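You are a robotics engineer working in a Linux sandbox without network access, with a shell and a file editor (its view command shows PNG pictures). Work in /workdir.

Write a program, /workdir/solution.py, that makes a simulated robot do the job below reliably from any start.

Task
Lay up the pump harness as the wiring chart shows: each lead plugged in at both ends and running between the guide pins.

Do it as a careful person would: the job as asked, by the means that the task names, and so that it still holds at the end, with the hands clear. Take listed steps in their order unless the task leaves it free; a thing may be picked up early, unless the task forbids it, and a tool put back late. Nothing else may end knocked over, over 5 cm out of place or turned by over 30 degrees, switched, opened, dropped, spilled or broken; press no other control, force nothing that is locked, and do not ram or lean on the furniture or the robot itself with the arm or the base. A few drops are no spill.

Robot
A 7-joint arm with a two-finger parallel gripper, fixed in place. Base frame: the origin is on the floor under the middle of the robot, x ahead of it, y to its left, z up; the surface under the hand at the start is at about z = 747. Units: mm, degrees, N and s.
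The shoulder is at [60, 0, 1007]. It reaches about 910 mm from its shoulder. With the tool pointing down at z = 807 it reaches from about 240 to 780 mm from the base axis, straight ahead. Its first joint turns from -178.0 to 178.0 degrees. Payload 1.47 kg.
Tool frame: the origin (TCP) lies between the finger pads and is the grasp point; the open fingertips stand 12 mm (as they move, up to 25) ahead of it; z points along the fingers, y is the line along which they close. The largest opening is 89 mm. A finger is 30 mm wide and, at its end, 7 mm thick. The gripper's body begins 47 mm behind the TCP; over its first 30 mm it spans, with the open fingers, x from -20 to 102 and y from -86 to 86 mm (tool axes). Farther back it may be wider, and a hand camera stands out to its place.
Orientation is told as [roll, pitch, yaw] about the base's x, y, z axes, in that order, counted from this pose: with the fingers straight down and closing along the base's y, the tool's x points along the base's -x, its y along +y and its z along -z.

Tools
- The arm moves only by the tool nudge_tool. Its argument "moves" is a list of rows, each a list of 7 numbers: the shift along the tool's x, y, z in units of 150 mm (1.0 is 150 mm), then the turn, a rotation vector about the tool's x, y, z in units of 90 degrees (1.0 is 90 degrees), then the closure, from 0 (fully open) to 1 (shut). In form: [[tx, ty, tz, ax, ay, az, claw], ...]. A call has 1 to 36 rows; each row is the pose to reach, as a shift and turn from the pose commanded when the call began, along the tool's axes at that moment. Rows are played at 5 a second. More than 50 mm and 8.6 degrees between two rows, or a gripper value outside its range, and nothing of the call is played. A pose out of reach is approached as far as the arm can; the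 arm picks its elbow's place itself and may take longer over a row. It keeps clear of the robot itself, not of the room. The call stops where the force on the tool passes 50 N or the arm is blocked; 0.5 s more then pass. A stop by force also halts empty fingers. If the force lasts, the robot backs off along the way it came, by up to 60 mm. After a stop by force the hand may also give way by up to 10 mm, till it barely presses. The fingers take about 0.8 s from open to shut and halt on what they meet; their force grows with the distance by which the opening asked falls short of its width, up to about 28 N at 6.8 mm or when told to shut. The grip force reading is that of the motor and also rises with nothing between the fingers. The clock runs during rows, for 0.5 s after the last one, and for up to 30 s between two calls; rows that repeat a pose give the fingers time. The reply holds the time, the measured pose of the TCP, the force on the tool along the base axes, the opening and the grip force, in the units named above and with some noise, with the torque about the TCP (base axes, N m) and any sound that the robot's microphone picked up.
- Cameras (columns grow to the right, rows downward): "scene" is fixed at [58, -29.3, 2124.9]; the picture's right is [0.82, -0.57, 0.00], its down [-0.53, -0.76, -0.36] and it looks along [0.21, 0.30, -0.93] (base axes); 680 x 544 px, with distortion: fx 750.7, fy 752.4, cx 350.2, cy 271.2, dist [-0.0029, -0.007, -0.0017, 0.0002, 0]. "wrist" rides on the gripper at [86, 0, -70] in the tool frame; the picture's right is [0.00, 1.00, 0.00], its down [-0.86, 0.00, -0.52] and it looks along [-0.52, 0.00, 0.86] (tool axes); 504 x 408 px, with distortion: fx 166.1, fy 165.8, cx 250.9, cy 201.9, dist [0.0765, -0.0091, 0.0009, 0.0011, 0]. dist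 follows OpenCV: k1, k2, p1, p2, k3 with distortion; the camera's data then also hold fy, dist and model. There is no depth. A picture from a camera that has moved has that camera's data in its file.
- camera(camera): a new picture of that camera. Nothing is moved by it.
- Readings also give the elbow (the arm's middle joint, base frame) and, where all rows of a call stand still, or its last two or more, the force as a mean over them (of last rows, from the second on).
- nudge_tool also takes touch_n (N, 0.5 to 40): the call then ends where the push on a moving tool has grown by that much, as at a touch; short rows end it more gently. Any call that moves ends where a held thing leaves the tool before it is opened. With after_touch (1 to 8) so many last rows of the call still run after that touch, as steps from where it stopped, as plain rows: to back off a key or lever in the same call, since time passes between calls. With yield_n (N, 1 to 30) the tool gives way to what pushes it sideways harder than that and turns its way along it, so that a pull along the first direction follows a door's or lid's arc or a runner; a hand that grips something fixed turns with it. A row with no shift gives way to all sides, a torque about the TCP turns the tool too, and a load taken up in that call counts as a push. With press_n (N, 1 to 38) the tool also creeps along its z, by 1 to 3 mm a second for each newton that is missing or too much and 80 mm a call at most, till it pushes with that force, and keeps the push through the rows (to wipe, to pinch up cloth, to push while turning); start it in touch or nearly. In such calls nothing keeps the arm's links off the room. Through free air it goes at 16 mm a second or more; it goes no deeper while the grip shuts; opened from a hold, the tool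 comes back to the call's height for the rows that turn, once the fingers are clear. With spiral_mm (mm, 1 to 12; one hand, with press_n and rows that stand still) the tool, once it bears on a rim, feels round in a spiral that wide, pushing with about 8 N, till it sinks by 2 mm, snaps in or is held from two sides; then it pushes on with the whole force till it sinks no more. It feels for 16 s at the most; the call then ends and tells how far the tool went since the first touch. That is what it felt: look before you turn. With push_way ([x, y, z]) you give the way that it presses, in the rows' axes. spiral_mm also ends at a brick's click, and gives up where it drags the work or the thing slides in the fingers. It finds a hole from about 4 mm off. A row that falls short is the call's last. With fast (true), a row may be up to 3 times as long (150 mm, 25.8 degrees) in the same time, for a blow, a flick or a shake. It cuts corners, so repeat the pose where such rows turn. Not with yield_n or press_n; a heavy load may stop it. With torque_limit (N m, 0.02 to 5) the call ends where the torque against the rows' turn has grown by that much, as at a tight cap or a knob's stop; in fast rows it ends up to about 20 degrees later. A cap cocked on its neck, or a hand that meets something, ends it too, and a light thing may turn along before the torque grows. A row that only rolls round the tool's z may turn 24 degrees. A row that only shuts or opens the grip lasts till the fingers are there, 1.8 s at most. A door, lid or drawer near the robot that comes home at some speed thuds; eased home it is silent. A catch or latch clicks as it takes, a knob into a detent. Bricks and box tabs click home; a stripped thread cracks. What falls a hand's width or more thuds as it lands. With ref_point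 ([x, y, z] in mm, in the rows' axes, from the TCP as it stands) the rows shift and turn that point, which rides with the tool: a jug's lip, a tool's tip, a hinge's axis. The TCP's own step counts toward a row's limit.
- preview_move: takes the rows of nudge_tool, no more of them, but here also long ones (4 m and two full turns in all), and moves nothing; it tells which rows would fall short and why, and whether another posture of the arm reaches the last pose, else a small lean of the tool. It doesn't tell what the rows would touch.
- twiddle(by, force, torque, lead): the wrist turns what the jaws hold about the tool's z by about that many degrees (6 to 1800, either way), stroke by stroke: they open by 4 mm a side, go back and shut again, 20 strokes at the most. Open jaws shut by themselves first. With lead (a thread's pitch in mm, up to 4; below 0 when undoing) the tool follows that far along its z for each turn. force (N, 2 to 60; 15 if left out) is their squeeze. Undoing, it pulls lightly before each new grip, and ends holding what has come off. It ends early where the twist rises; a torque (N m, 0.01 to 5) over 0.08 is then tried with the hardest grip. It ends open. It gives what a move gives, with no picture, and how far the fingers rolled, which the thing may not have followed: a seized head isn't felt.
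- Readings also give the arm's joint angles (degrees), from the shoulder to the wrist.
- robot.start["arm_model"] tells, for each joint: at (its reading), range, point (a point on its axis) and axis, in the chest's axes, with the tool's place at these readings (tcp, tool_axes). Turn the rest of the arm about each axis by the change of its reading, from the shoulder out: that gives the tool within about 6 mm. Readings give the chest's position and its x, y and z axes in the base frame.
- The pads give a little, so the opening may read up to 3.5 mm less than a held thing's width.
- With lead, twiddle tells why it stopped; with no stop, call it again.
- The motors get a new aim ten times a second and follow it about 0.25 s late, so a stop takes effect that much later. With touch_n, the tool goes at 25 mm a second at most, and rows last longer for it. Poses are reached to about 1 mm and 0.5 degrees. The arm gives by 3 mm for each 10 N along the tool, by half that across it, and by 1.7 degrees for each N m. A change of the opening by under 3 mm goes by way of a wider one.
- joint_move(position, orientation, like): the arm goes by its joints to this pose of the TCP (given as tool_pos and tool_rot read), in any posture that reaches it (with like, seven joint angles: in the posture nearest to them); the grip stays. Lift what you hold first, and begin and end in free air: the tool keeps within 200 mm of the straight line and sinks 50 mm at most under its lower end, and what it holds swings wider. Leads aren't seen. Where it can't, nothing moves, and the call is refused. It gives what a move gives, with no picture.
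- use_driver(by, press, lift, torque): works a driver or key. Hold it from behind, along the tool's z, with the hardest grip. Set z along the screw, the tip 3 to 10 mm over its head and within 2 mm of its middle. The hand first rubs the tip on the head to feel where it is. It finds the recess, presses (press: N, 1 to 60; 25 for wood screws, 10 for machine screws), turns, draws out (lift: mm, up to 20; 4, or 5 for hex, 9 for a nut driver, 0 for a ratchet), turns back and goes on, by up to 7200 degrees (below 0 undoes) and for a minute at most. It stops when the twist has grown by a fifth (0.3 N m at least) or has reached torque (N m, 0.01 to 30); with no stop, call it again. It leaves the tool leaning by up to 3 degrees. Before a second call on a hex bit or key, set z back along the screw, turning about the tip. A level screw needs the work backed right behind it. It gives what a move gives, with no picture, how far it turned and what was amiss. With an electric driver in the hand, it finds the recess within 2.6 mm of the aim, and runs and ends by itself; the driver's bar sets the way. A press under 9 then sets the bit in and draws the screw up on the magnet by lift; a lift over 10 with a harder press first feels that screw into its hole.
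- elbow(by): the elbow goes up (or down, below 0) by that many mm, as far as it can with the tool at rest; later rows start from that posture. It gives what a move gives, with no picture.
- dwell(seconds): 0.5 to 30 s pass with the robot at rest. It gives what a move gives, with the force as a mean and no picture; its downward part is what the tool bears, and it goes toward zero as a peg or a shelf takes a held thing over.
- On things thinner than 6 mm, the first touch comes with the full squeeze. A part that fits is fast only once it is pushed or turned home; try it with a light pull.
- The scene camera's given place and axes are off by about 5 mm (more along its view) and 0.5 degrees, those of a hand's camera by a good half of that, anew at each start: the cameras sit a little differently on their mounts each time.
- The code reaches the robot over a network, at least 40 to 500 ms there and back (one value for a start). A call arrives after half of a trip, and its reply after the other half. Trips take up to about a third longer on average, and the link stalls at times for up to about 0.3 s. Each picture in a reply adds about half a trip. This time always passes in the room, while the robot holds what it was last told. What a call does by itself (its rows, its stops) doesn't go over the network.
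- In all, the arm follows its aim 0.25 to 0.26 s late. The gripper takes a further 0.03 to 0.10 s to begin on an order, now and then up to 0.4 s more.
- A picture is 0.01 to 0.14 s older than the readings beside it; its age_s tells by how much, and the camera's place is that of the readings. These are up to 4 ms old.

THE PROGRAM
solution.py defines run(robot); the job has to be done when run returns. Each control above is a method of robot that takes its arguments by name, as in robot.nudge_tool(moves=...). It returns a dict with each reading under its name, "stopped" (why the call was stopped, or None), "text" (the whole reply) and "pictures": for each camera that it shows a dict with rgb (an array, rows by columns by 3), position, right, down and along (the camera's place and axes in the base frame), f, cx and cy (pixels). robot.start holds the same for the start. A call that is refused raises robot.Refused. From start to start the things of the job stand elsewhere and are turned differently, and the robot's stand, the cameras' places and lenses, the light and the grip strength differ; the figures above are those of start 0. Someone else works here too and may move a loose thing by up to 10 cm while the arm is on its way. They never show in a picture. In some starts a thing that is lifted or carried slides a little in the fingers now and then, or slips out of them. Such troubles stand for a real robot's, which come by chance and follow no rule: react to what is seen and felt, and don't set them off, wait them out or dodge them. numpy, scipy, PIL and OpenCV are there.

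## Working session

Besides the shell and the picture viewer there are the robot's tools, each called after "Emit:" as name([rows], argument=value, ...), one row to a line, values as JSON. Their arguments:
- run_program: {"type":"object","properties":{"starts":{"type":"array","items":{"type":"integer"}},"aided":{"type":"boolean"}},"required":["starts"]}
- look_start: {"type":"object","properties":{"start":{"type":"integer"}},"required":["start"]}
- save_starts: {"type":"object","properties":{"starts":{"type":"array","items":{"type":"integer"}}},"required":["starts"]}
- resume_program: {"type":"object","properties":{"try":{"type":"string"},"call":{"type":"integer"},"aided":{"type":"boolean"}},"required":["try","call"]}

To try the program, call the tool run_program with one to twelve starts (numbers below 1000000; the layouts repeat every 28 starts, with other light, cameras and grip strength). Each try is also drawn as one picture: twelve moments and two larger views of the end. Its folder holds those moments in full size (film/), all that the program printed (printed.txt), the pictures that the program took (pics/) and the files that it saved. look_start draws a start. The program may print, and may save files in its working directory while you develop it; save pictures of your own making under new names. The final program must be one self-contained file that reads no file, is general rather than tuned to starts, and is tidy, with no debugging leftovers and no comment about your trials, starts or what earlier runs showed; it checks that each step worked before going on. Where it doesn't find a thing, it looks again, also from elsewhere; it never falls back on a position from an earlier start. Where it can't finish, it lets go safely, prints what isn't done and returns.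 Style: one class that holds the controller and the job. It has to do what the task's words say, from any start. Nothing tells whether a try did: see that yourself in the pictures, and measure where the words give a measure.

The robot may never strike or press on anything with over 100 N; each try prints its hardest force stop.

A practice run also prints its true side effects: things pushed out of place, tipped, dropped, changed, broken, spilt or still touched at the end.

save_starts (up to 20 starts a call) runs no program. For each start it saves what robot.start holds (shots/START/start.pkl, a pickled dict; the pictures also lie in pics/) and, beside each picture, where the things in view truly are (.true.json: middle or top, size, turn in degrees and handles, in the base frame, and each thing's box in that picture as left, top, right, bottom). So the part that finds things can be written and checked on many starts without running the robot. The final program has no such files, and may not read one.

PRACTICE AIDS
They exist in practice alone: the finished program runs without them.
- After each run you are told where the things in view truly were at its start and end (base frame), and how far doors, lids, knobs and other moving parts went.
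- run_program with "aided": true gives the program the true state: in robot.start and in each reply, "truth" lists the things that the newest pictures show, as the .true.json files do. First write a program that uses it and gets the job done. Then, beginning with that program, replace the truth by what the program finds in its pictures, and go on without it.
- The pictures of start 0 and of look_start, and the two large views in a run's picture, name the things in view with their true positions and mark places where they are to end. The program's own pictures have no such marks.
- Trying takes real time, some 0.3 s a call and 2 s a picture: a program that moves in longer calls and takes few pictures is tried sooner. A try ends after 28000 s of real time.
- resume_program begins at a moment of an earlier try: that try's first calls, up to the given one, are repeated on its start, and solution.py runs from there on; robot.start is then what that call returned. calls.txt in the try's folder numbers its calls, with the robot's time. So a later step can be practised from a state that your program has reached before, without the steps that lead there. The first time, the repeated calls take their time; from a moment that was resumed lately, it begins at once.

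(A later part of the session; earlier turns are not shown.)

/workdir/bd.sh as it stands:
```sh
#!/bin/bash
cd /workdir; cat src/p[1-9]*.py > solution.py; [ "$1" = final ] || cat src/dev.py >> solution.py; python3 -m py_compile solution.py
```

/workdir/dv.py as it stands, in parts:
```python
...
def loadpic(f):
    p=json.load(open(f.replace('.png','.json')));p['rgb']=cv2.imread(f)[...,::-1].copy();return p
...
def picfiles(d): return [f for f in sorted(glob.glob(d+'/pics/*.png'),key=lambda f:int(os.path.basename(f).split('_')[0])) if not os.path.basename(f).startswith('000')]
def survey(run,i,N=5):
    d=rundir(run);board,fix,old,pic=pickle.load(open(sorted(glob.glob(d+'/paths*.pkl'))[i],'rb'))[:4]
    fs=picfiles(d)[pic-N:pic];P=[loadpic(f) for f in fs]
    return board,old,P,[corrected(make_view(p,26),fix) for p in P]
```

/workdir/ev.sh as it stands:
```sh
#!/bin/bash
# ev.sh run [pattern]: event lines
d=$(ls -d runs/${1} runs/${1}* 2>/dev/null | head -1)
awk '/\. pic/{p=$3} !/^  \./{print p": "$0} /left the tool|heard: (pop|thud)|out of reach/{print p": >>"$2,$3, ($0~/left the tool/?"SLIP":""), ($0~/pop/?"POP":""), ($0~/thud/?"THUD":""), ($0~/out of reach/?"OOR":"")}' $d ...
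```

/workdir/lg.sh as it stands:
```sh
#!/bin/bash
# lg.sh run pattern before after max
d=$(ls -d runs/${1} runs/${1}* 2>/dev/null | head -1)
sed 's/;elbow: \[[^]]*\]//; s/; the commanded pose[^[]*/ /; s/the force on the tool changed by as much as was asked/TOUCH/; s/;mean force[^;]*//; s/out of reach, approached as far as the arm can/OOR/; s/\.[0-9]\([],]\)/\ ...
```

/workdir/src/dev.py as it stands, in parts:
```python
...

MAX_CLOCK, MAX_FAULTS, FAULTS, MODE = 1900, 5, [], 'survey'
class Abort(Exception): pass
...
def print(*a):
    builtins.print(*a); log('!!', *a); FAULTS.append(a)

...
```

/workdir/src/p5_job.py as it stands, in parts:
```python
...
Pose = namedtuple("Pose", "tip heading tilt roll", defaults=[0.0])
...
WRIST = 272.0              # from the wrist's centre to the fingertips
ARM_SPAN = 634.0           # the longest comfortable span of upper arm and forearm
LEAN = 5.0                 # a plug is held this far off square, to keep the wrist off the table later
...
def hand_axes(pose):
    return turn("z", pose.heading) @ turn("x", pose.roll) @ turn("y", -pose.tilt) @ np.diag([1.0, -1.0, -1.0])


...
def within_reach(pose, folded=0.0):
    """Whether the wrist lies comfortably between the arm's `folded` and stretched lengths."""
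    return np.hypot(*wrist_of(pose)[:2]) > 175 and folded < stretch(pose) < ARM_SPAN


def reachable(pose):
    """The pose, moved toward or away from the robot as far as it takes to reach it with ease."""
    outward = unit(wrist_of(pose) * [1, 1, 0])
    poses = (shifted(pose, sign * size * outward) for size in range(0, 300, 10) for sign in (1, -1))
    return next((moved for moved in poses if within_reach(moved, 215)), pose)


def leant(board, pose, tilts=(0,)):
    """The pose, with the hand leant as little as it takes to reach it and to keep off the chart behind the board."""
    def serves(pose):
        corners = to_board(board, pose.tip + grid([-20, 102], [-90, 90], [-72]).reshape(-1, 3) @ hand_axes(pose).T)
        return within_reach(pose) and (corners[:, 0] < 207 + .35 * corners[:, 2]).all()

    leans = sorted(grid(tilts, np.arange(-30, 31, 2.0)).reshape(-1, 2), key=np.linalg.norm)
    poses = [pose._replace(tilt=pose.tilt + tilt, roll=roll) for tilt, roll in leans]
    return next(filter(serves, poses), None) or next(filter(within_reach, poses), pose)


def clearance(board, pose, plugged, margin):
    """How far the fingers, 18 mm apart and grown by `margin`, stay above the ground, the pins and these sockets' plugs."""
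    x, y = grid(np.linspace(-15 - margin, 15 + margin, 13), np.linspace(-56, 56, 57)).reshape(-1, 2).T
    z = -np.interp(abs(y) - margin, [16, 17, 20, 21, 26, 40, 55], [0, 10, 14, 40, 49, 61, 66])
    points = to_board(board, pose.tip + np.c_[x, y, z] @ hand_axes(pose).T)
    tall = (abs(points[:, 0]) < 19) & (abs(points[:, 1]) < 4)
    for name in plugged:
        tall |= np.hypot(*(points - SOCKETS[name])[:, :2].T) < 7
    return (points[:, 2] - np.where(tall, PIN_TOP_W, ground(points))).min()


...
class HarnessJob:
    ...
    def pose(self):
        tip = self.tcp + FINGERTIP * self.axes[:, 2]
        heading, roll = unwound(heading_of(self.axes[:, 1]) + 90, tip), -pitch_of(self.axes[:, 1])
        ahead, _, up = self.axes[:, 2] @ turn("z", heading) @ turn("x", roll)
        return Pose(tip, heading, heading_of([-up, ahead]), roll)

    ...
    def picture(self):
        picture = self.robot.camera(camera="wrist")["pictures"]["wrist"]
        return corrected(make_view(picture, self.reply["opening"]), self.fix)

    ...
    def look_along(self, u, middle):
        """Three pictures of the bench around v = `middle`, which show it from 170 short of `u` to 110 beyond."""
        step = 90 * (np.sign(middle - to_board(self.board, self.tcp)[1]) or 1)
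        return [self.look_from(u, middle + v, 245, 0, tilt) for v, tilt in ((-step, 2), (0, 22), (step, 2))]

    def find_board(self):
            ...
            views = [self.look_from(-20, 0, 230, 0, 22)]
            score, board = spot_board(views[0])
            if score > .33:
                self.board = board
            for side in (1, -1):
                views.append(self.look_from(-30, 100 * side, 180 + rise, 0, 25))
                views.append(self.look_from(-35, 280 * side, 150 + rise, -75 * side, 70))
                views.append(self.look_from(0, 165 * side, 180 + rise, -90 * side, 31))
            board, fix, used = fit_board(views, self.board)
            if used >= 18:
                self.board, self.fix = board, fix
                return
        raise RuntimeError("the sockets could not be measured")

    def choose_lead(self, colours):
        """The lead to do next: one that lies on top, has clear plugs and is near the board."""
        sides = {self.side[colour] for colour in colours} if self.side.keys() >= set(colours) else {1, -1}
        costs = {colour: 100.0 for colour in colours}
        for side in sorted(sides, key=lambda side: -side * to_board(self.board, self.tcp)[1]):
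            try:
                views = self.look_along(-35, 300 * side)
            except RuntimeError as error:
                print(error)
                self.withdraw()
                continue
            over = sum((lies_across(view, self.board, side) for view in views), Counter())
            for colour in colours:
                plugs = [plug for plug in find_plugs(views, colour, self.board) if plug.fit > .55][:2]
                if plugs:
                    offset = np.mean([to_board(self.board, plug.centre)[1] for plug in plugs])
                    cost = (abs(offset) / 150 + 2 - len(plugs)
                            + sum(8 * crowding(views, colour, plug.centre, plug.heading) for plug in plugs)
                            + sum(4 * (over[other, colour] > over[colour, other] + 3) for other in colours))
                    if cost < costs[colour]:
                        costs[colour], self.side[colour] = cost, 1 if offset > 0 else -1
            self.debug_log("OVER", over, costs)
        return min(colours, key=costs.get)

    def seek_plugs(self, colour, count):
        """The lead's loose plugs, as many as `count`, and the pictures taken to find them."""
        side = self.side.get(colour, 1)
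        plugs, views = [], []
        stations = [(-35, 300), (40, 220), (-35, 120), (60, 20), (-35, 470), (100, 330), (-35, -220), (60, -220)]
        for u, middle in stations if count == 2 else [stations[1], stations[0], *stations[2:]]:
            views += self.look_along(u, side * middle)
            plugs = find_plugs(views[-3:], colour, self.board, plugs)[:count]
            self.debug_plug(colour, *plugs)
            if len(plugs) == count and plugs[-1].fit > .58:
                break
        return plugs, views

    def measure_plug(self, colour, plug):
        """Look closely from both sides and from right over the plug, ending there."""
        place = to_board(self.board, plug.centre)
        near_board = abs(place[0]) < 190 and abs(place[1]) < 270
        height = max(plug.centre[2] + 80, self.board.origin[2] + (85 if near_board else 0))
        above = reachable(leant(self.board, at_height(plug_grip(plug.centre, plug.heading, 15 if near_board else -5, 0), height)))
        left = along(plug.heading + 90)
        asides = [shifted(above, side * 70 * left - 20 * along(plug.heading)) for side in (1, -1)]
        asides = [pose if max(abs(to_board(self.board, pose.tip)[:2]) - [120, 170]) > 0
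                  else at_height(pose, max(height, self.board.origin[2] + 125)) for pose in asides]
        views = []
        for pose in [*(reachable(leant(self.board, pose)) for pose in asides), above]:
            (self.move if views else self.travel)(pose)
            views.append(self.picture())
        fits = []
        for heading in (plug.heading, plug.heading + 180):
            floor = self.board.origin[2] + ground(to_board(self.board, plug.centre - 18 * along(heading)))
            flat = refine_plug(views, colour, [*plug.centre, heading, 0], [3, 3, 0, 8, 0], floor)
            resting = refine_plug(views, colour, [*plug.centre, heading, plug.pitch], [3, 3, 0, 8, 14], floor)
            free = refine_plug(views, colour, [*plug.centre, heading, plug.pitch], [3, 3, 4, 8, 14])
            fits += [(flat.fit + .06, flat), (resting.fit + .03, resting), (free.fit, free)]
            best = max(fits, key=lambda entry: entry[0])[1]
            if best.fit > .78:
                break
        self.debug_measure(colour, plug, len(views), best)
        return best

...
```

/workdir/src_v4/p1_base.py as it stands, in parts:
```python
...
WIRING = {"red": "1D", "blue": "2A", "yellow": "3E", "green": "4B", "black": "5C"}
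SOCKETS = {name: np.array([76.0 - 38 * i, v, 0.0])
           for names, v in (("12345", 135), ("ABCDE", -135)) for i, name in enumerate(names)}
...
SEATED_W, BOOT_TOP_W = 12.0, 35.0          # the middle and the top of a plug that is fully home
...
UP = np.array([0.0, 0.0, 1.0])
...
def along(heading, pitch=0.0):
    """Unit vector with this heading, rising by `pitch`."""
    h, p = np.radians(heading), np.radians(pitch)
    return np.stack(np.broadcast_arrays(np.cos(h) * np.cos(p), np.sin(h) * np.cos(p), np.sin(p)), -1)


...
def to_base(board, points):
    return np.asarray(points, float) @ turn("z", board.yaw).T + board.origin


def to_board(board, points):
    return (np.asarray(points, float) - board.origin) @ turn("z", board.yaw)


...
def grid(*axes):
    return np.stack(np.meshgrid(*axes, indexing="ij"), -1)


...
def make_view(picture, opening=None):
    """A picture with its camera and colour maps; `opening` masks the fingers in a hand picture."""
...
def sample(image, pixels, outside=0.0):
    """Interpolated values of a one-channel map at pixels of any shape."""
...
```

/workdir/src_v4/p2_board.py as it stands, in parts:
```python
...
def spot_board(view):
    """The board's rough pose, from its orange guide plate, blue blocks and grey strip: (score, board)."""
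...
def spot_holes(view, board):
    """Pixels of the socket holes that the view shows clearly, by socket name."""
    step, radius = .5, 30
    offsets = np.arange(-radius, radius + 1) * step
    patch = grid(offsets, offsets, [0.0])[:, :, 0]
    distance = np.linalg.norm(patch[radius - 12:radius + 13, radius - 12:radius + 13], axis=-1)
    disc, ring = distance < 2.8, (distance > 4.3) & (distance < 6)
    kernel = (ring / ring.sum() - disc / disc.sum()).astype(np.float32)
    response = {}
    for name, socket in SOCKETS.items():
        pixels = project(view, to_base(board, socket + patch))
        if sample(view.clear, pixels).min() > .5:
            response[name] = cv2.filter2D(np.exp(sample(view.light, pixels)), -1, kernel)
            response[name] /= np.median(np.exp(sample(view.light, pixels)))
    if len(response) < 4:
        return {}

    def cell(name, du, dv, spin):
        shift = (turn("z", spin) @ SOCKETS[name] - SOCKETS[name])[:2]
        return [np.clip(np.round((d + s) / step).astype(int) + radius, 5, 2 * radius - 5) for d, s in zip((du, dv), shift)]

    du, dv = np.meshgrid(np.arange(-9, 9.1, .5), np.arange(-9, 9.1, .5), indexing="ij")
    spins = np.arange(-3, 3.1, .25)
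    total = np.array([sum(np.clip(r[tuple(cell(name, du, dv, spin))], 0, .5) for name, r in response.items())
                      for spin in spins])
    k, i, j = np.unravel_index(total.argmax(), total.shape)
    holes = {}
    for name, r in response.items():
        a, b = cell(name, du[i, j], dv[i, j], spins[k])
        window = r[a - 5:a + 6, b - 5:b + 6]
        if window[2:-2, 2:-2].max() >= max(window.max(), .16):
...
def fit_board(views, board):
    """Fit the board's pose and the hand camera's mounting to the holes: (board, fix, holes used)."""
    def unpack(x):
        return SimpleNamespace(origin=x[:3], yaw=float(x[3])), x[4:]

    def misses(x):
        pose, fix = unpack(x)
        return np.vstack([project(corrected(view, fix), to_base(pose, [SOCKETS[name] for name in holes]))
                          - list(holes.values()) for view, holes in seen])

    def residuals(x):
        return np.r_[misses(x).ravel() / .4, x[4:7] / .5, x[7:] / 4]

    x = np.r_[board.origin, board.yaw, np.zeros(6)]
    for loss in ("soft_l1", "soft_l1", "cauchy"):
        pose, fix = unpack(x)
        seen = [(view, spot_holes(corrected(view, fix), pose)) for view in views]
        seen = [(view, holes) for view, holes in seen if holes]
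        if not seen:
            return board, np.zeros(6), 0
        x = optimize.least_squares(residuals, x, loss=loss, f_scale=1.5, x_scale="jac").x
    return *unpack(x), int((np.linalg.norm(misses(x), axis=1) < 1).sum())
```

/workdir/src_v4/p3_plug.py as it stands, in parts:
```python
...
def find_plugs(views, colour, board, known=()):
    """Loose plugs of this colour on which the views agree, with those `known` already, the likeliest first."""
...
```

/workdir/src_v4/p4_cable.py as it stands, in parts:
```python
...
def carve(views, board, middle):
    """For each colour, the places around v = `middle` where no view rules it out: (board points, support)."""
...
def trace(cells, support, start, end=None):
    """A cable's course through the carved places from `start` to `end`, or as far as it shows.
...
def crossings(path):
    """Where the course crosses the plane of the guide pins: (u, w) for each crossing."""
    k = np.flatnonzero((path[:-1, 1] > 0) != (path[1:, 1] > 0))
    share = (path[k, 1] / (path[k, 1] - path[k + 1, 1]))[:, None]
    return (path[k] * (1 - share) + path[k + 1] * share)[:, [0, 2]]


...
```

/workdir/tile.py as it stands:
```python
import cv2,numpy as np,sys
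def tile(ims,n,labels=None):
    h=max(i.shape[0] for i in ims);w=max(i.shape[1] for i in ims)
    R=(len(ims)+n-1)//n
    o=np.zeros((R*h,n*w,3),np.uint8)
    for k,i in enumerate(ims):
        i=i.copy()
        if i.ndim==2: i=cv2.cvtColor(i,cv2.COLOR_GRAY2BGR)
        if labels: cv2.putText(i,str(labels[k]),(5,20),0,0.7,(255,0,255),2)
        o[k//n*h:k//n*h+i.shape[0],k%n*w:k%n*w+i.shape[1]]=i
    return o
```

View /workdir/v/a.png

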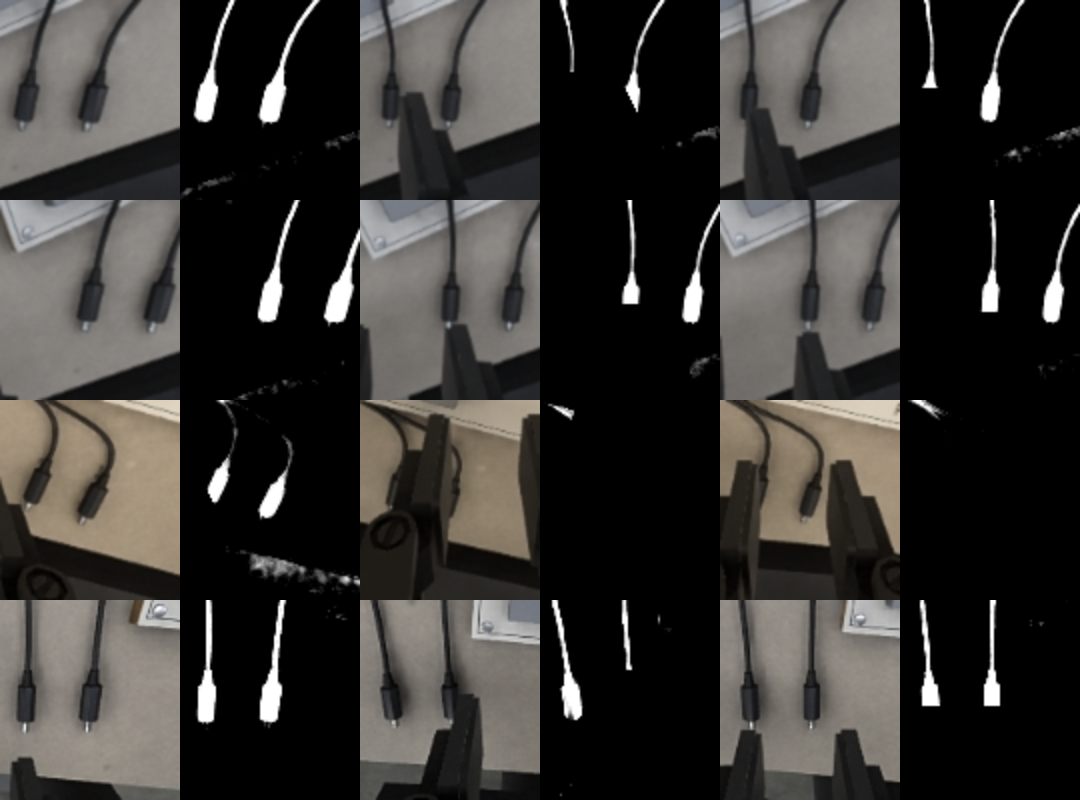

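```bash
cd /workdir && cat > ed.py <<'E'
class Ed:
    def __init__(s,p): s.p='/workdir/src/'+p; s.s=open(s.p).read()
    def __enter__(s): return s
    def __exit__(s,t,*a):
        if t is None: open(s.p,'w').write(s.s)
    def rep(s,a,b):
        assert s.s.count(a)==1,(s.s.count(a),a); s.s=s.s.replace(a,b)
    def span(s,a,b,new):
        assert s.s.count(a)==1,(s.s.count(a),a); i=s.s.index(a); j=s.s.index(b,i+1); s.s=s.s[:i]+new+s.s[j:]
E
python3 - <<'E'
from ed import Ed
with Ed('p2_board.py') as e:
    e.rep("step, radius = .5, 30","step, radius = .5, 52")
    e.rep("if sample(view.clear, pixels).min() > .5:","if sample(view.clear, pixels[24:-24, 24:-24]).min() > .5:")
    e.rep("np.meshgrid(np.arange(-9, 9.1, .5), np.arange(-9, 9.1, .5), indexing=\"ij\")","np.meshgrid(np.arange(-14, 14.1, .5), np.arange(-14, 14.1, .5), indexing=\"ij\")")
    e.rep("np.arange(-3, 3.1, .25)","np.arange(-7, 7.1, .25)")
    e.rep('''            response[name] = cv2.filter2D(np.exp(sample(view.light, pixels)), -1, kernel)
            response[name] /= np.median(np.exp(sample(view.light, pixels)))
''','''            light = np.exp(sample(view.light, pixels))
            response[name] = cv2.filter2D(light, -1, kernel) / np.median(light[24:-24, 24:-24]) * sample(view.clear, pixels)
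''')
E
cat > t17.py <<'E'
from dv import *
rng=np.random.default_rng(0)
for d in sorted(glob.glob('/workdir/data/023*')):
    fs=picfiles(d);V=[make_view(loadpic(f),26) for f in fs[:7]]
    s,b=spot_board(V[0]);t=time.time();b0,fix,n=fit_board(V,b)
    o='%s %.2f rough %s %.1f -> n=%d %s %.2f %.1fs |'%(d[-7:],s,(b.origin-b0.origin).round()[:2],b.yaw-b0.yaw,n,b0.origin.round(1),b0.yaw,time.time()-t)
    for k in range(5):
        q=SimpleNamespace(origin=b0.origin+np.r_[rng.uniform(-8,8,2),0],yaw=b0.yaw+rng.uniform(-6,6));b1,f1,n1=fit_board(V,q)
        o+=' %d/%.1f'%(n1,np.linalg.norm(b1.origin-b0.origin))
    print(o)
E
python3 t17.py
```

```text
_start1 0.81 rough [-1.  3.] 0.0 -> n=41 [335.6 477.  773.8] 44.96 0.6s | 39/0.0 40/0.0 41/0.0 41/0.0 41/0.0
start10 0.57 rough [8. 2.] -3.1 -> n=31 [ 4.245e+02 -1.000e-01  7.736e+02] 0.06 0.6s | 31/0.0 31/0.0 31/0.0 31/0.0 31/0.0
start16 0.64 rough [11. -0.] -1.5 -> n=13 [425.3   0.9 763.8] -3.02 0.6s | 5/19.4 12/41.1 9/23.0 7/21.1 5/17.9
start19 0.61 rough [5. 4.] -4.6 -> n=25 [4.254e+02 5.000e-01 7.738e+02] 0.13 0.5s | 25/0.0 25/0.0 25/0.0 19/0.0 14/0.5
_start4 0.79 rough [-1.  0.] 0.0 -> n=35 [475.2 -49.5 773.1] -0.05 0.6s | 35/0.0 35/0.0 35/0.0 35/0.0 35/0.0
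start44 0.62 rough [4. 7.] -0.5 -> n=9 [433.6  -8.9 776.9] 4.99 0.7s | 5/18.2 10/1.4 8/5.3 32/12.6 5/12.5
start47 0.55 rough [10. -1.] -3.1 -> n=31 [ 4.252e+02 -4.000e-01  7.733e+02] 0.10 0.6s | 31/0.0 31/0.0 31/0.0 31/0.0 31/0.0
_start6 0.61 rough [-7.  5.] -5.5 -> n=9 [432.9  93.2 776.7] 5.51 0.7s | 23/11.3 25/11.3 25/11.3 17/11.2 25/11.3
```

```bash
cd /workdir && cp src_v4/p2_board.py src/p2_board.py && python3 - <<'E'
from ed import Ed
with Ed('p2_board.py') as e:
    e.rep('''    return *unpack(x), int((np.linalg.norm(misses(x), axis=1) < 1).sum())
''','''    return *unpack(x), int((np.linalg.norm(misses(x), axis=1) < 1).sum())


def measure_board(views, rough):
    """The best fit that starts from a pose near the `rough` one."""
    guesses = (SimpleNamespace(origin=to_base(rough, [u, 0, 0]), yaw=rough.yaw + spin)
               for u in (0, -7, 7) for spin in (0, -4.5, 4.5))
    return max((fit_board(views, guess) for guess in guesses), key=lambda fit: fit[2])
''')
with Ed('p5_job.py') as e:
    e.rep("board, fix, used = fit_board(views, self.board)","board, fix, used = measure_board(views, self.board)")
E
sed -i 's/fit_board/measure_board/g; s/range(5)/range(3)/' t17.py; python3 t17.py
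```

```text
_start1 0.81 rough [-1.  3.] 0.0 -> n=40 [335.6 477.  773.9] 44.96 2.9s | 40/0.0 40/0.0 40/0.0
start10 0.57 rough [8. 2.] -3.1 -> n=31 [ 4.245e+02 -1.000e-01  7.736e+02] 0.06 2.8s | 31/0.0 15/5.8 31/0.0
start16 0.64 rough [12.  0.] -4.6 -> n=29 [4.252e+02 2.000e-01 7.735e+02] 0.07 2.8s | 29/0.0 29/0.0 29/0.0
start19 0.61 rough [5. 4.] -4.6 -> n=25 [4.254e+02 5.000e-01 7.738e+02] 0.13 2.9s | 25/0.0 25/0.0 25/0.0
_start4 0.79 rough [-1.  0.] 0.1 -> n=34 [475.2 -49.4 773.1] -0.14 3.0s | 34/0.0 34/0.0 34/0.0
start44 0.62 rough [12. -2.] 4.4 -> n=28 [4.254e+02 1.000e-01 7.733e+02] 0.14 3.5s | 13/1.5 28/0.0 32/0.0
start47 0.55 rough [10. -1.] -3.1 -> n=31 [ 4.252e+02 -4.000e-01  7.733e+02] 0.10 3.0s | 31/0.0 31/0.0 31/0.0
_start6 0.61 rough [ 1. -2.] -0.1 -> n=25 [425.1 100.8 773.8] 0.09 2.9s | 25/0.0 25/0.0 25/0.0
```

```bash
cd /workdir && python3 - <<'E'
from ed import Ed
with Ed('p5_job.py') as e:
    e.span('def leant(board','def clearance(','''def leant(board, pose, tilts=(0,), placed=lambda pose: pose, folded=0.0):
    """The pose, `placed`, with the hand leant as little as it takes to reach it and to keep off the chart behind the board."""
    def serves(pose):
        corners = to_board(board, pose.tip + grid([-20, 102], [-90, 90], [-72]).reshape(-1, 3) @ hand_axes(pose).T)
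        return within_reach(pose, folded) and (corners[:, 0] < 207 + .35 * corners[:, 2]).all()

    leans = sorted(grid(tilts, np.arange(-30, 31, 2.0)).reshape(-1, 2), key=np.linalg.norm)
    poses = [placed(pose._replace(tilt=pose.tilt + tilt, roll=roll)) for tilt, roll in leans]
    return next(filter(serves, poses), None) or next(filter(within_reach, poses), poses[0])


def eyeing(board, plug, aside):
    """A hand pose, clear of the leads, from which the camera shows a plug closely and `aside` of the fingers."""
    beyond = max(abs(to_board(board, plug.centre + aside * along(plug.heading + 90))[:2]) - [120, 170])
    height = max(plug.centre[2] + 80, board.origin[2] + (125 if beyond < 0 else 85 if beyond < 90 else 0))

    def backed_off(pose):
        axes = hand_axes(pose)
        tip = pose.tip - axes @ [20, aside, 0]
        return pose._replace(tip=tip + axes[:, 2] * (height - tip[2]) / axes[2, 2])

    return reachable(leant(board, Pose(plug.centre, plug.heading, 0.0), np.arange(-24, 25, 4.0), backed_off, FOLDED))


''')
    e.rep("ARM_SPAN = 634.0           # the longest comfortable span of upper arm and forearm","FOLDED, STRETCHED = 215.0, 634.0           # the comfortable spans of upper arm and forearm")
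    e.s=e.s.replace("ARM_SPAN","STRETCHED").replace("within_reach(moved, 215)","within_reach(moved, FOLDED)")
    e.span('''        place = to_board(self.board, plug.centre)
        near_board''','''        fits = []
''','''        views = []
        for aside in (70, -70, 0):
            (self.move if views else self.travel)(eyeing(self.board, plug, aside))
            views.append(self.picture())
''')
    e.rep("best = max(fits, key=lambda entry: entry[0])[1]","best = max(fits, key=lambda entry: entry[0] + min(entry[1].pitch + 10, 0) / 200)[1]")
    e.rep("from 170 short of `u` to 110 beyond","from 230 short of `u` to 70 beyond")
    e.rep("((-step, 2), (0, 22), (step, 2))","((-step, -6), (0, 14), (step, -6))")
    e.rep("stations = [(-35, 300), (40, 220), (-35, 120), (60, 20), (-35, 470), (100, 330), (-35, -220), (60, -220)]",
          "stations = [(-25, 300), (65, 220), (-25, 120), (90, 20), (-25, 470), (110, 330), (-25, -220), (90, -220)]")
    e.rep("self.look_along(-35, 300 * side)","self.look_along(-25, 300 * side)")
with Ed('dev.py') as e:
    e.rep("[], 'survey'","[], 'full'")
E
./bd.sh; cat mock.py | head -60
```

```text
"""Smoke test: follows the rows exactly, shows the nearest stored picture."""
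import sys,glob,json,pickle,cv2,numpy as np,os,runpy,random
from scipy.spatial.transform import Rotation as R
run=glob.glob('/workdir/runs/'+sys.argv[1]+'*')[0]; flaky=len(sys.argv)>2
random.seed(int(sys.argv[2]) if flaky else 0)
def load(f):
    p=json.load(open(f.replace('.png','.json')));p['rgb']=cv2.imread(f)[...,::-1].copy();return p
P=[load(f) for f in sorted(glob.glob(run+'/pics/*wrist.png'))];S=load(run+'/pics/000_scene.png')
D=np.diag([-1.,1,-1])
class Refused(Exception):pass
class Robot:
    Refused=Refused
    def __init__(s):
        s.p=np.array([327.9,372.6,1020.7]);s.R=D.copy();s.op=88.;s.t=0;s.start=dict(s.rep(),pictures={'scene':S,'wrist':P[0]},arm_model=pickle.load(open('/workdir/shots/0/start.pkl','rb'))['arm_model'])
    def rep(s,text=''):
        return {'stopped':None,'text':text,'clock':s.t,'tool_pos':s.p.tolist(),'tool_rot':R.from_matrix(s.R@D).as_euler('xyz',degrees=True).tolist(),'opening':s.op,'contact_force':[0,0,0],'joint angles':[0,0,random.choice([0,0,60]),0,0,0,0],'elbow':[0,0,1300]}
    def nudge_tool(s,moves,**k):
        json.dumps([moves,k]);assert 1<=len(moves)<=36
        last=np.zeros(7)
        for m in np.array(moves):
            d=np.linalg.norm(m[:3]-last[:3])*150;a=np.degrees((R.from_rotvec(last[3:6]*90,degrees=True).inv()*R.from_rotvec(m[3:6]*90,degrees=True)).magnitude())
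            assert d<=50 and a<=8.6 and 0<=m[6]<=1,(d,a,m[6]);last=m
        s.p=s.p+s.R@last[:3]*150;s.R=s.R@R.from_rotvec(last[3:6]*90,degrees=True).as_matrix();s.t+=len(moves)/5+.5
        f=sys._getframe();names=[]
        while f: names.append(f.f_code.co_name);f=f.f_back
        if last[6]<1: s.op=89*(1-last[6])
        elif 'grip' in names: s.op=0. if flaky and random.random()<.3 else 3. if 'take_cable' in names else 12.
        return s.rep('heard: snap' if 'press_n' in k and not(flaky and random.random()<.6) else '')
    def joint_move(s,position,orientation,like):
        json.dumps([position,orientation,like]);s.p=np.array(position);s.R=R.from_euler('xyz',orientation,degrees=True).as_matrix()@D;return s.rep()
    def elbow(s,by):return s.rep()
    def dwell(s,seconds):return s.rep()
    def camera(s,camera):
        c=s.p+s.R@[86,0,-70];a=s.R@[-.52,0,.86]
        r=s.rep();del r['opening']
        return dict(r,pictures={camera:S if camera=='scene' else min(P,key=lambda p:np.linalg.norm(c-p['position'])+150*np.linalg.norm(a-p['along'])+100*np.linalg.norm(s.R[:,1]-p['right']))})
os.makedirs('/tmp/mock',exist_ok=True);os.chdir('/tmp/mock')
r=Robot();runpy.run_path('/workdir/solution.py')['run'](r);print('time',r.t)
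```

```bash
cd /workdir && timeout 300 python3 mock.py 023_start4 2>&1 | tail -5; grep -c . /tmp/mock/log.txt; grep -A12 Traceback /tmp/mock/log.txt | tail -8
```

```text
blue: the lead was not found
blue: the lead was not found
yellow: the lead was not found
ABORT
time 1063.8000000000063
1323
```

Emit:
run_program(starts=[19,16,6,10,4,1], aided=true)

```text
start 19: the simulator could not run this start; take another

start 16: the program ran to its end; ended at 1150 s after 687 calls; force stops 1, the hardest at 50 N; side effects: none; picture: runs/024_start16/film.png
truly, at the start (base frame, mm): red harness lead middle [361.0, 401.0, 743.0]; red harness plug middle [242.0, 342.0, 746.0], turned -55.0 degrees; red harness plug middle [266.0, 306.0, 746.0], turned -55.0 degrees; blue harness lead middle [520.0, -227.0, 743.0]; blue harness plug middle [386.0, -245.0, 746.0], turned -66.0 degrees; blue harness plug middle [404.0, -286.0, 746.0], turned -66.0 degrees; yellow harness lead middle [523.0, -373.0, 743.0]; yellow harness plug middle [389.0, -366.0, 746.0], turned -83.0 degrees; yellow harness plug middle [394.0, -410.0, 746.0], turned -83.0 degrees; green harness lead middle [471.0, 426.0, 744.0]; green harness plug middle [348.0, 475.0, 747.0], turned -102.0 degrees; green harness plug middle [343.0, 453.0, 746.0], turned -111.0 degrees; black harness lead middle [360.0, 67.0, 762.0]; black harness plug middle [257.0, 140.0, 746.0], turned -116.0 degrees; black harness plug middle [238.0, 101.0, 746.0], turned -116.0 degrees; wiring chart middle [726.0, 106.0, 873.0], turned -101.0 degrees
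truly, at the end (base frame, mm): red harness lead middle [442.0, 7.0, 820.0]; red harness plug middle [501.0, 135.0, 786.0], turned 50.0 degrees; red harness plug middle [387.0, -135.0, 785.0], turned 129.0 degrees; blue harness lead middle [460.0, 6.0, 803.0]; blue harness plug middle [463.0, 136.0, 785.0], turned -176.0 degrees; blue harness plug middle [501.0, -134.0, 786.0], turned 38.0 degrees; yellow harness lead middle [420.0, -10.0, 817.0]; yellow harness plug middle [425.0, 135.0, 785.0], turned -174.0 degrees; yellow harness plug middle [349.0, -135.0, 785.0], turned -46.0 degrees; green harness lead middle [432.0, 8.0, 808.0]; green harness plug middle [463.0, -135.0, 786.0], turned -5.0 degrees; green harness plug middle [387.0, 136.0, 786.0], turned 99.0 degrees; black harness lead middle [426.0, 15.0, 792.0]; black harness plug middle [349.0, 135.0, 786.0], turned 155.0 degrees; black harness plug middle [425.0, -135.0, 785.0], turned -5.0 degrees; wiring chart middle [726.0, 106.0, 873.0], turned -101.0 degrees
red: the fingers met something beside the plug
the fingers did not close on the cable alone
5 of 5 leads are plugged in and run between the guide pins

start 6: the simulator could not run this start; take another

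start 10: the simulator could not run this start; take another

start 4: the program ran to its end; ended at 1001 s after 601 calls; force stops 0; side effects: none; picture: runs/024_start4/film.png
truly, at the start (base frame, mm): red harness lead middle [444.0, 287.0, 743.0]; red harness plug middle [311.0, 285.0, 746.0], turned -80.0 degrees; red harness plug middle [318.0, 241.0, 746.0], turned -80.0 degrees; blue harness lead middle [506.0, -259.0, 743.0]; blue harness plug middle [369.0, -265.0, 746.0], turned -67.0 degrees; blue harness plug middle [387.0, -305.0, 746.0], turned -67.0 degrees; yellow harness lead middle [585.0, -416.0, 743.0]; yellow harness plug middle [459.0, -371.0, 746.0], turned -100.0 degrees; yellow harness plug middle [452.0, -415.0, 746.0], turned -100.0 degrees; green harness lead middle [555.0, 395.0, 743.0]; green harness plug middle [424.0, 369.0, 746.0], turned -69.0 degrees; green harness plug middle [439.0, 328.0, 746.0], turned -69.0 degrees; black harness lead middle [436.0, 175.0, 743.0]; black harness plug middle [302.0, 182.0, 746.0], turned -83.0 degrees; black harness plug middle [307.0, 138.0, 746.0], turned -83.0 degrees
truly, at the end (base frame, mm): red harness lead middle [485.0, -38.0, 821.0]; red harness plug middle [551.0, 85.0, 785.0], turned 95.0 degrees; red harness plug middle [437.0, -185.0, 785.0], turned -3.0 degrees; blue harness lead middle [520.0, -46.0, 811.0]; blue harness plug middle [513.0, 86.0, 785.0], turned -175.0 degrees; blue harness plug middle [551.0, -184.0, 785.0], turned 40.0 degrees; yellow harness lead middle [461.0, -44.0, 822.0]; yellow harness plug middle [475.0, 85.0, 785.0], turned -176.0 degrees; yellow harness plug middle [399.0, -184.0, 786.0], turned 79.0 degrees; green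 harness lead middle [492.0, -50.0, 818.0]; green harness plug middle [437.0, 85.0, 785.0], turned 175.0 degrees; green harness plug middle [513.0, -185.0, 785.0], turned -5.0 degrees; black harness lead middle [446.0, -41.0, 815.0]; black harness plug middle [399.0, 85.0, 785.0], turned 141.0 degrees; black harness plug middle [475.0, -185.0, 785.0], turned -5.0 degrees
5 of 5 leads are plugged in and run between the guide pins

start 1: the program ran to its end; ended at 1289 s after 689 calls; force stops 0; side effects: none; picture: runs/024_start1/film.png
truly, at the start (base frame, mm): red harness lead middle [113.0, 715.0, 744.0]; red harness plug middle [26.0, 611.0, 746.0], turned -38.0 degrees; red harness plug middle [50.0, 601.0, 746.0], turned -38.0 degrees; blue harness lead middle [447.0, 324.0, 752.0]; blue harness plug middle [329.0, 264.0, 746.0], turned -41.0 degrees; blue harness plug middle [363.0, 235.0, 746.0], turned -41.0 degrees; yellow harness lead middle [523.0, 237.0, 743.0]; yellow harness plug middle [413.0, 161.0, 746.0], turned -46.0 degrees; yellow harness plug middle [444.0, 130.0, 746.0], turned -46.0 degrees; green harness lead middle [64.0, 703.0, 744.0]; green harness plug middle [-59.0, 668.0, 746.0], turned -59.0 degrees; green harness plug middle [-48.0, 622.0, 746.0], turned -58.0 degrees; black harness lead middle [176.0, 607.0, 743.0]; black harness plug middle [89.0, 537.0, 746.0], turned -73.0 degrees; black harness plug middle [102.0, 495.0, 746.0], turned -73.0 degrees
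truly, at the end (base frame, mm): red harness lead middle [339.0, 485.0, 819.0]; red harness plug middle [405.0, 355.0, 785.0], turned 38.0 degrees; red harness plug middle [295.0, 626.0, 786.0], turned -131.0 degrees; blue harness lead middle [367.0, 509.0, 807.0]; blue harness plug middle [267.0, 600.0, 785.0], turned -104.0 degrees; blue harness plug middle [485.0, 436.0, 785.0], turned 40.0 degrees; yellow harness lead middle [329.0, 477.0, 803.0]; yellow harness plug middle [239.0, 573.0, 786.0], turned -111.0 degrees; yellow harness plug middle [378.0, 328.0, 785.0], turned 91.0 degrees; green harness lead middle [348.0, 491.0, 818.0]; green harness plug middle [214.0, 545.0, 786.0], turned -67.0 degrees; green harness plug middle [458.0, 408.0, 785.0], turned 36.0 degrees; black harness lead middle [305.0, 443.0, 795.0]; black harness plug middle [187.0, 519.0, 786.0], turned 96.0 degrees; black harness plug middle [431.0, 382.0, 785.0], turned 40.0 degrees
red: the arm was stopped (out of reach)
red: the arm was stopped (out of reach)
5 of 5 leads are plugged in and run between the guide pins
```

```bash
cd /workdir; ls runs | grep 024; for r in 19 6 10; do ls runs/024_start$r 2>/dev/null | head -5; done; free -m; W=260 ./lg.sh 024_start16 'stopped.*force on|passed|50 N|blocked|leant' 5 3 2; echo; W=220 ./lg.sh 024_start1 '^!! red' 4 0 2
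```

```text
024_start1
024_start10
024_start16
024_start19
024_start4
024_start6
log.txt
meas019.pkl
meas030.pkl
meas069.pkl
meas080.pkl
log.txt
meas019.pkl
meas030.pkl
meas071.pkl
meas082.pkl
log.txt
meas019.pkl
meas030.pkl
meas070.pkl
meas081.pkl
               total        used        free      shared  buff/cache   available
Mem:            3984         346        3431          13         438        3638
Swap:              0           0           0
  . 458 765s 8  P: [338 245 870];F: [1 0 -0];op: 12.3 [24 -13 12 149 24 42 89]
  . 459 768s 12  P: [384 139 1017];F: [-0 -0 -0];op: 12.3 [9 -19 22 127 -11 79 117]
  . 460 771s 13  P: [380 182 843];F: [0 -0 -0];op: 12.3 [35 49 27 100 -51 122 168]
  . 461 774s 13 {'touch_n': 5.0} P: [385 157 809];F: [-0 1 0];op: 12.3 [33 51 25 103 -54 118 171]
  . 462 775s 1 {'touch_n': 5.0} P: [385 157 807];F: [0 0 -0];op: 12.3 [33 51 25 103 -54 118 170]
  . 463 781s 3 {'press_n': 20} P: [384 160 799];F: [0 0 3];op: 12.0;the tool went since the first touch: [-0 3 -3];stopped in row 3: the force on the tool passed its limit at 50 N (the readings are from after the stop) [34 53 24 101 -53 118 170]
  . 465 783s 8  P: [382 182 832];F: [-0 -0 -0];op: 12.0 [36 50 25 100 -52 121 168]
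  . 466 786s 11 {'touch_n': 5.0} P: [383 156 809];F: [-0 0 -0];op: 12.0 [34 51 25 104 -53 118 170]
  . 467 787s 1 {'touch_n': 5.0} P: [385 157 807];F: [-0 0 -0];op: 12.0 [34 51 25 103 -53 118 170]

  . 438 821s 4  P: [205 686 885];F: [0 0 -0];op: 26.0 [76 50 3 56 -1 69 156]
PLUG red fit 0.99 at [ 50. 230. -23.] h -124 p 23 ERR along -0.1 side -0.3 z 1.2 head -17 tilt 72
  . 440 823s 2  P: [204 686 885];F: [0 0 -0];op: 18.0 [76 51 3 56 -1 69 156]
  . 441 824s 5  P: [205 685 857];F: [0 0 0];op: 18.0;OOR: row 2 (row 2: the arm is stretched; short by 9.0 mm and 3.0 degrees) [78 66 1 31 -3 86 157]
!! red: the arm was stopped (out of reach)
--
  . 484 903s 4  P: [219 690 885];F: [0 -0 0];op: 25.6 [85 55 -17 51 16 73 151]
PLUG red fit 0.99 at [ 61. 222. -24.] h -125 p 18 ERR along -0.2 side 0.3 z 1.1 head 1 tilt 77
  . 486 905s 2  P: [219 690 885];F: [-1 0 0];op: 18.0 [85 54 -17 52 16 72 151]
  . 487 906s 4  P: [217 689 856];F: [0 -0 0];op: 18.0;OOR: row 2 (row 2: the arm is stretched; short by 21.0 mm and 5.0 degrees) [80 73 -16 21 15 90 155]
!! red: the arm was stopped (out of reach)
```

```bash
cd /workdir && for r in 16 1 4; do echo "== $r"; W=150 ./ev.sh 024_start$r 'PATHS|!!|>>|LEAD|TEASE|LAYOUT|PRESS' | awk '$2=="PATHS"{l=$0; next} {if(l)print l; l=""; print} END{print l}'; done
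```

```text
== 16
13: LEAD black
41: PATHS bla:462 x[[9 -9]] u0
47: LEAD blue
75: PATHS blu:454 x[[9 -2]] u0 | bla:462 x[[9 -10]] u0
81: LEAD yellow
115: PATHS blu:446 x[[6 -16]] u2 | yel:446 x[[8 -7]] u0 | bla:472 x[[2 -14]] u8
118: LEAD green
141: PATHS blu:436 x[[9 -11]] u12 | yel:456 x[[7 -10]] u0 | gre:456 x[[-4 0]] u0 | bla:462 x[[-8 -9]] u0
141: LEAD red
147: !! red: the fingers met something beside the plug
182: PATHS red:454 x[[-51 82]] u0 | blu:448 x[[-2 26]] u0 | yel:456 x[[5 31]] u0 | gre:452 x[[-11 42]] u0 | bla:464 x[[-8 -10]] u0
182: !! the fingers did not close on the cable alone
198: PATHS red:462 x[[-8 -1]] u0 | blu:446 x[[9 -8]] u8 | yel:458 x[[9 -6]] u0 | gre:416 x[[-2 0]] u0 | bla:462 x[[-5 -9]] u0
198: !! 5 of 5 leads are plugged in and run between the guide pins

== 1
13: LEAD blue
41: PATHS blu:450 x[[10 -11]] u12
47: LEAD black
69: PATHS blu:456 x[[7 -2]] u0 | bla:None
75: LEAD yellow
115: PATHS blu:452 x[[9 -5]] u4 | yel:456 x[[3 -13]] u0 | bla:470 x[[-69 -5] [-34 31] [-8 14]] u0
118: LEAD red
135: >>441 824s OOR
135: !! red: the arm was stopped (out of reach)
135: >>red: the OOR
136: >>443 826s OOR
144: TEASE 30 0
150: >>487 906s OOR
150: !! red: the arm was stopped (out of reach)
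150: >>red: the OOR
151: >>489 908s OOR
159: TEASE 110 0
176: PATHS red:476 x[[7 -17]] u0 | blu:452 x[[10 -7]] u10 | yel:434 x[[3 -9]] u0 | bla:470 x[[-70 -14] [-29 14] [-9 -2]] u0
176: LEAD green
209: PATHS red:462 x[[-3 -5]] u0 | blu:452 x[[10 -5]] u40 | yel:432 x[[3 -8]] u0 | gre:456 x[[9 -5]] u0 | bla:470 x[[-73 3] [-21 23] [-10 2]] u0
209: !! 5 of 5 leads are plugged in and run between the guide pins

== 4
13: LEAD black
41: PATHS bla:462 x[[8 -8]] u0
47: LEAD blue
75: PATHS blu:452 x[[8 -4]] u6 | bla:454 x[[8 -5]] u0
81: LEAD red
109: PATHS red:458 x[[6 -2]] u0 | blu:452 x[[12 -4]] u4 | bla:468 x[[7 -11]] u0
115: LEAD yellow
143: PATHS red:464 x[[11 -5]] u0 | blu:456 x[[11 -17]] u4 | yel:454 x[[0 -1]] u0 | bla:458 x[[7 -8]] u0
143: LEAD green
176: PATHS red:470 x[[-1 -7]] u0 | blu:460 x[[7 -16]] u0 | yel:452 x[[-6 4]] u0 | gre:456 x[[7 -10]] u0 | bla:472 x[[8 -5]] u0
176: !! 5 of 5 leads are plugged in and run between the guide pins
```

```bash
cd /workdir && for r in 19 6 10; do ls -la --time-style=full-iso runs/024_start$r/log.txt | cut -c25-; W=150 ./ev.sh 024_start$r | tail -2;  tail -2 runs/024_start$r/log.txt | cut -c1-100; done; dmesg 2>/dev/null | tail -5; cat /sys/fs/cgroup/memory.max /sys/fs/cgroup/memory.events 2>/dev/null; cat > t18.py <<'E'
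from dv import *
import resource,sys
def mem(s): print(s,resource.getrusage(0).ru_maxrss//1024,'MB %.1fs'%(time.time()-t0))
t0=time.time();mem('start')
board,old,P,V=survey('024_start16',-1);mem('views')
C=carve(V,board,0);mem('carve')
for c,n in WIRING.items(): p=trace(*C[c],*(SOCKETS[k]+UP*BOOT_TOP_W for k in n));mem('%s %d %s'%(c,len(C[c][0]),crossings(p).round().tolist()))
find_plugs(V[:3],'black',board);mem('plugs')
spot_board(V[2]);mem('board')
E
python3 t18.py
```

```text
 108955 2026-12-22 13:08:23.151675322 +0000 runs/024_start19/log.txt
244: LAY green 228
244: GRASP 456 250 [117.1 22.4 -5.5 1 ] h -95 t 16 r 0.0 cost 3.2
  . 873 1680s nudge 9 {'touch_n': 5.0} P: [542.8, 29.8, 784.6];F: [0.0, -0.2, 0.5];op: 18.0;elbow: [
  . 874 1681s nudge 2  P: [542.6, 29.8, 784.7];F: [-0.3, 0.5, -0.4];mean force: [0.1, -0.05, 0.1];op
 116320 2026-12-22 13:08:32.070207282 +0000 runs/024_start6/log.txt
307: LAY green 227
307: GRASP 454 248 [127.9 25.6 25.2 1 ] h 77 t -1 r -2.0 cost 1.4
  . 966 1618s nudge 2  P: [434.6, 78.0, 859.1];F: [0.0, 0.8, -0.2];mean force: [-0.09, 0.09, 0.44];o
  . 967 1621s nudge 11  P: [436.3, 44.8, 947.1];F: [1.1, -1.1, 0.6];op: 25.9;elbow: [-11.5, -1.5, 12
 115337 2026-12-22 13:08:30.860531906 +0000 runs/024_start10/log.txt
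264: LAY yellow 207
264: GRASP 434 158 [-55.8 25.1 33.9 0.8] h 61 t -4 r 0.0 cost 10.0
  . pic 265 wrist
  . 930 1502s nudge 2  P: [418.3, 36.0, 787.2];F: [0.5, 0.4, 0.5];mean force: [-0.28, -0.53, 0.26];o
start 92 MB 0.0s
views 168 MB 0.2s
carve 454 MB 1.1s
red 22160 [[-8.0, -1.0]] 454 MB 1.2s
blue 24499 [[9.0, -8.0]] 454 MB 1.4s
yellow 22737 [[9.0, -6.0]] 454 MB 1.5s
green 22541 [[-2.0, 0.0]] 454 MB 1.6s
black 23004 [[-5.0, -9.0]] 454 MB 1.8s
plugs 454 MB 2.3s
board 454 MB 2.3s
```

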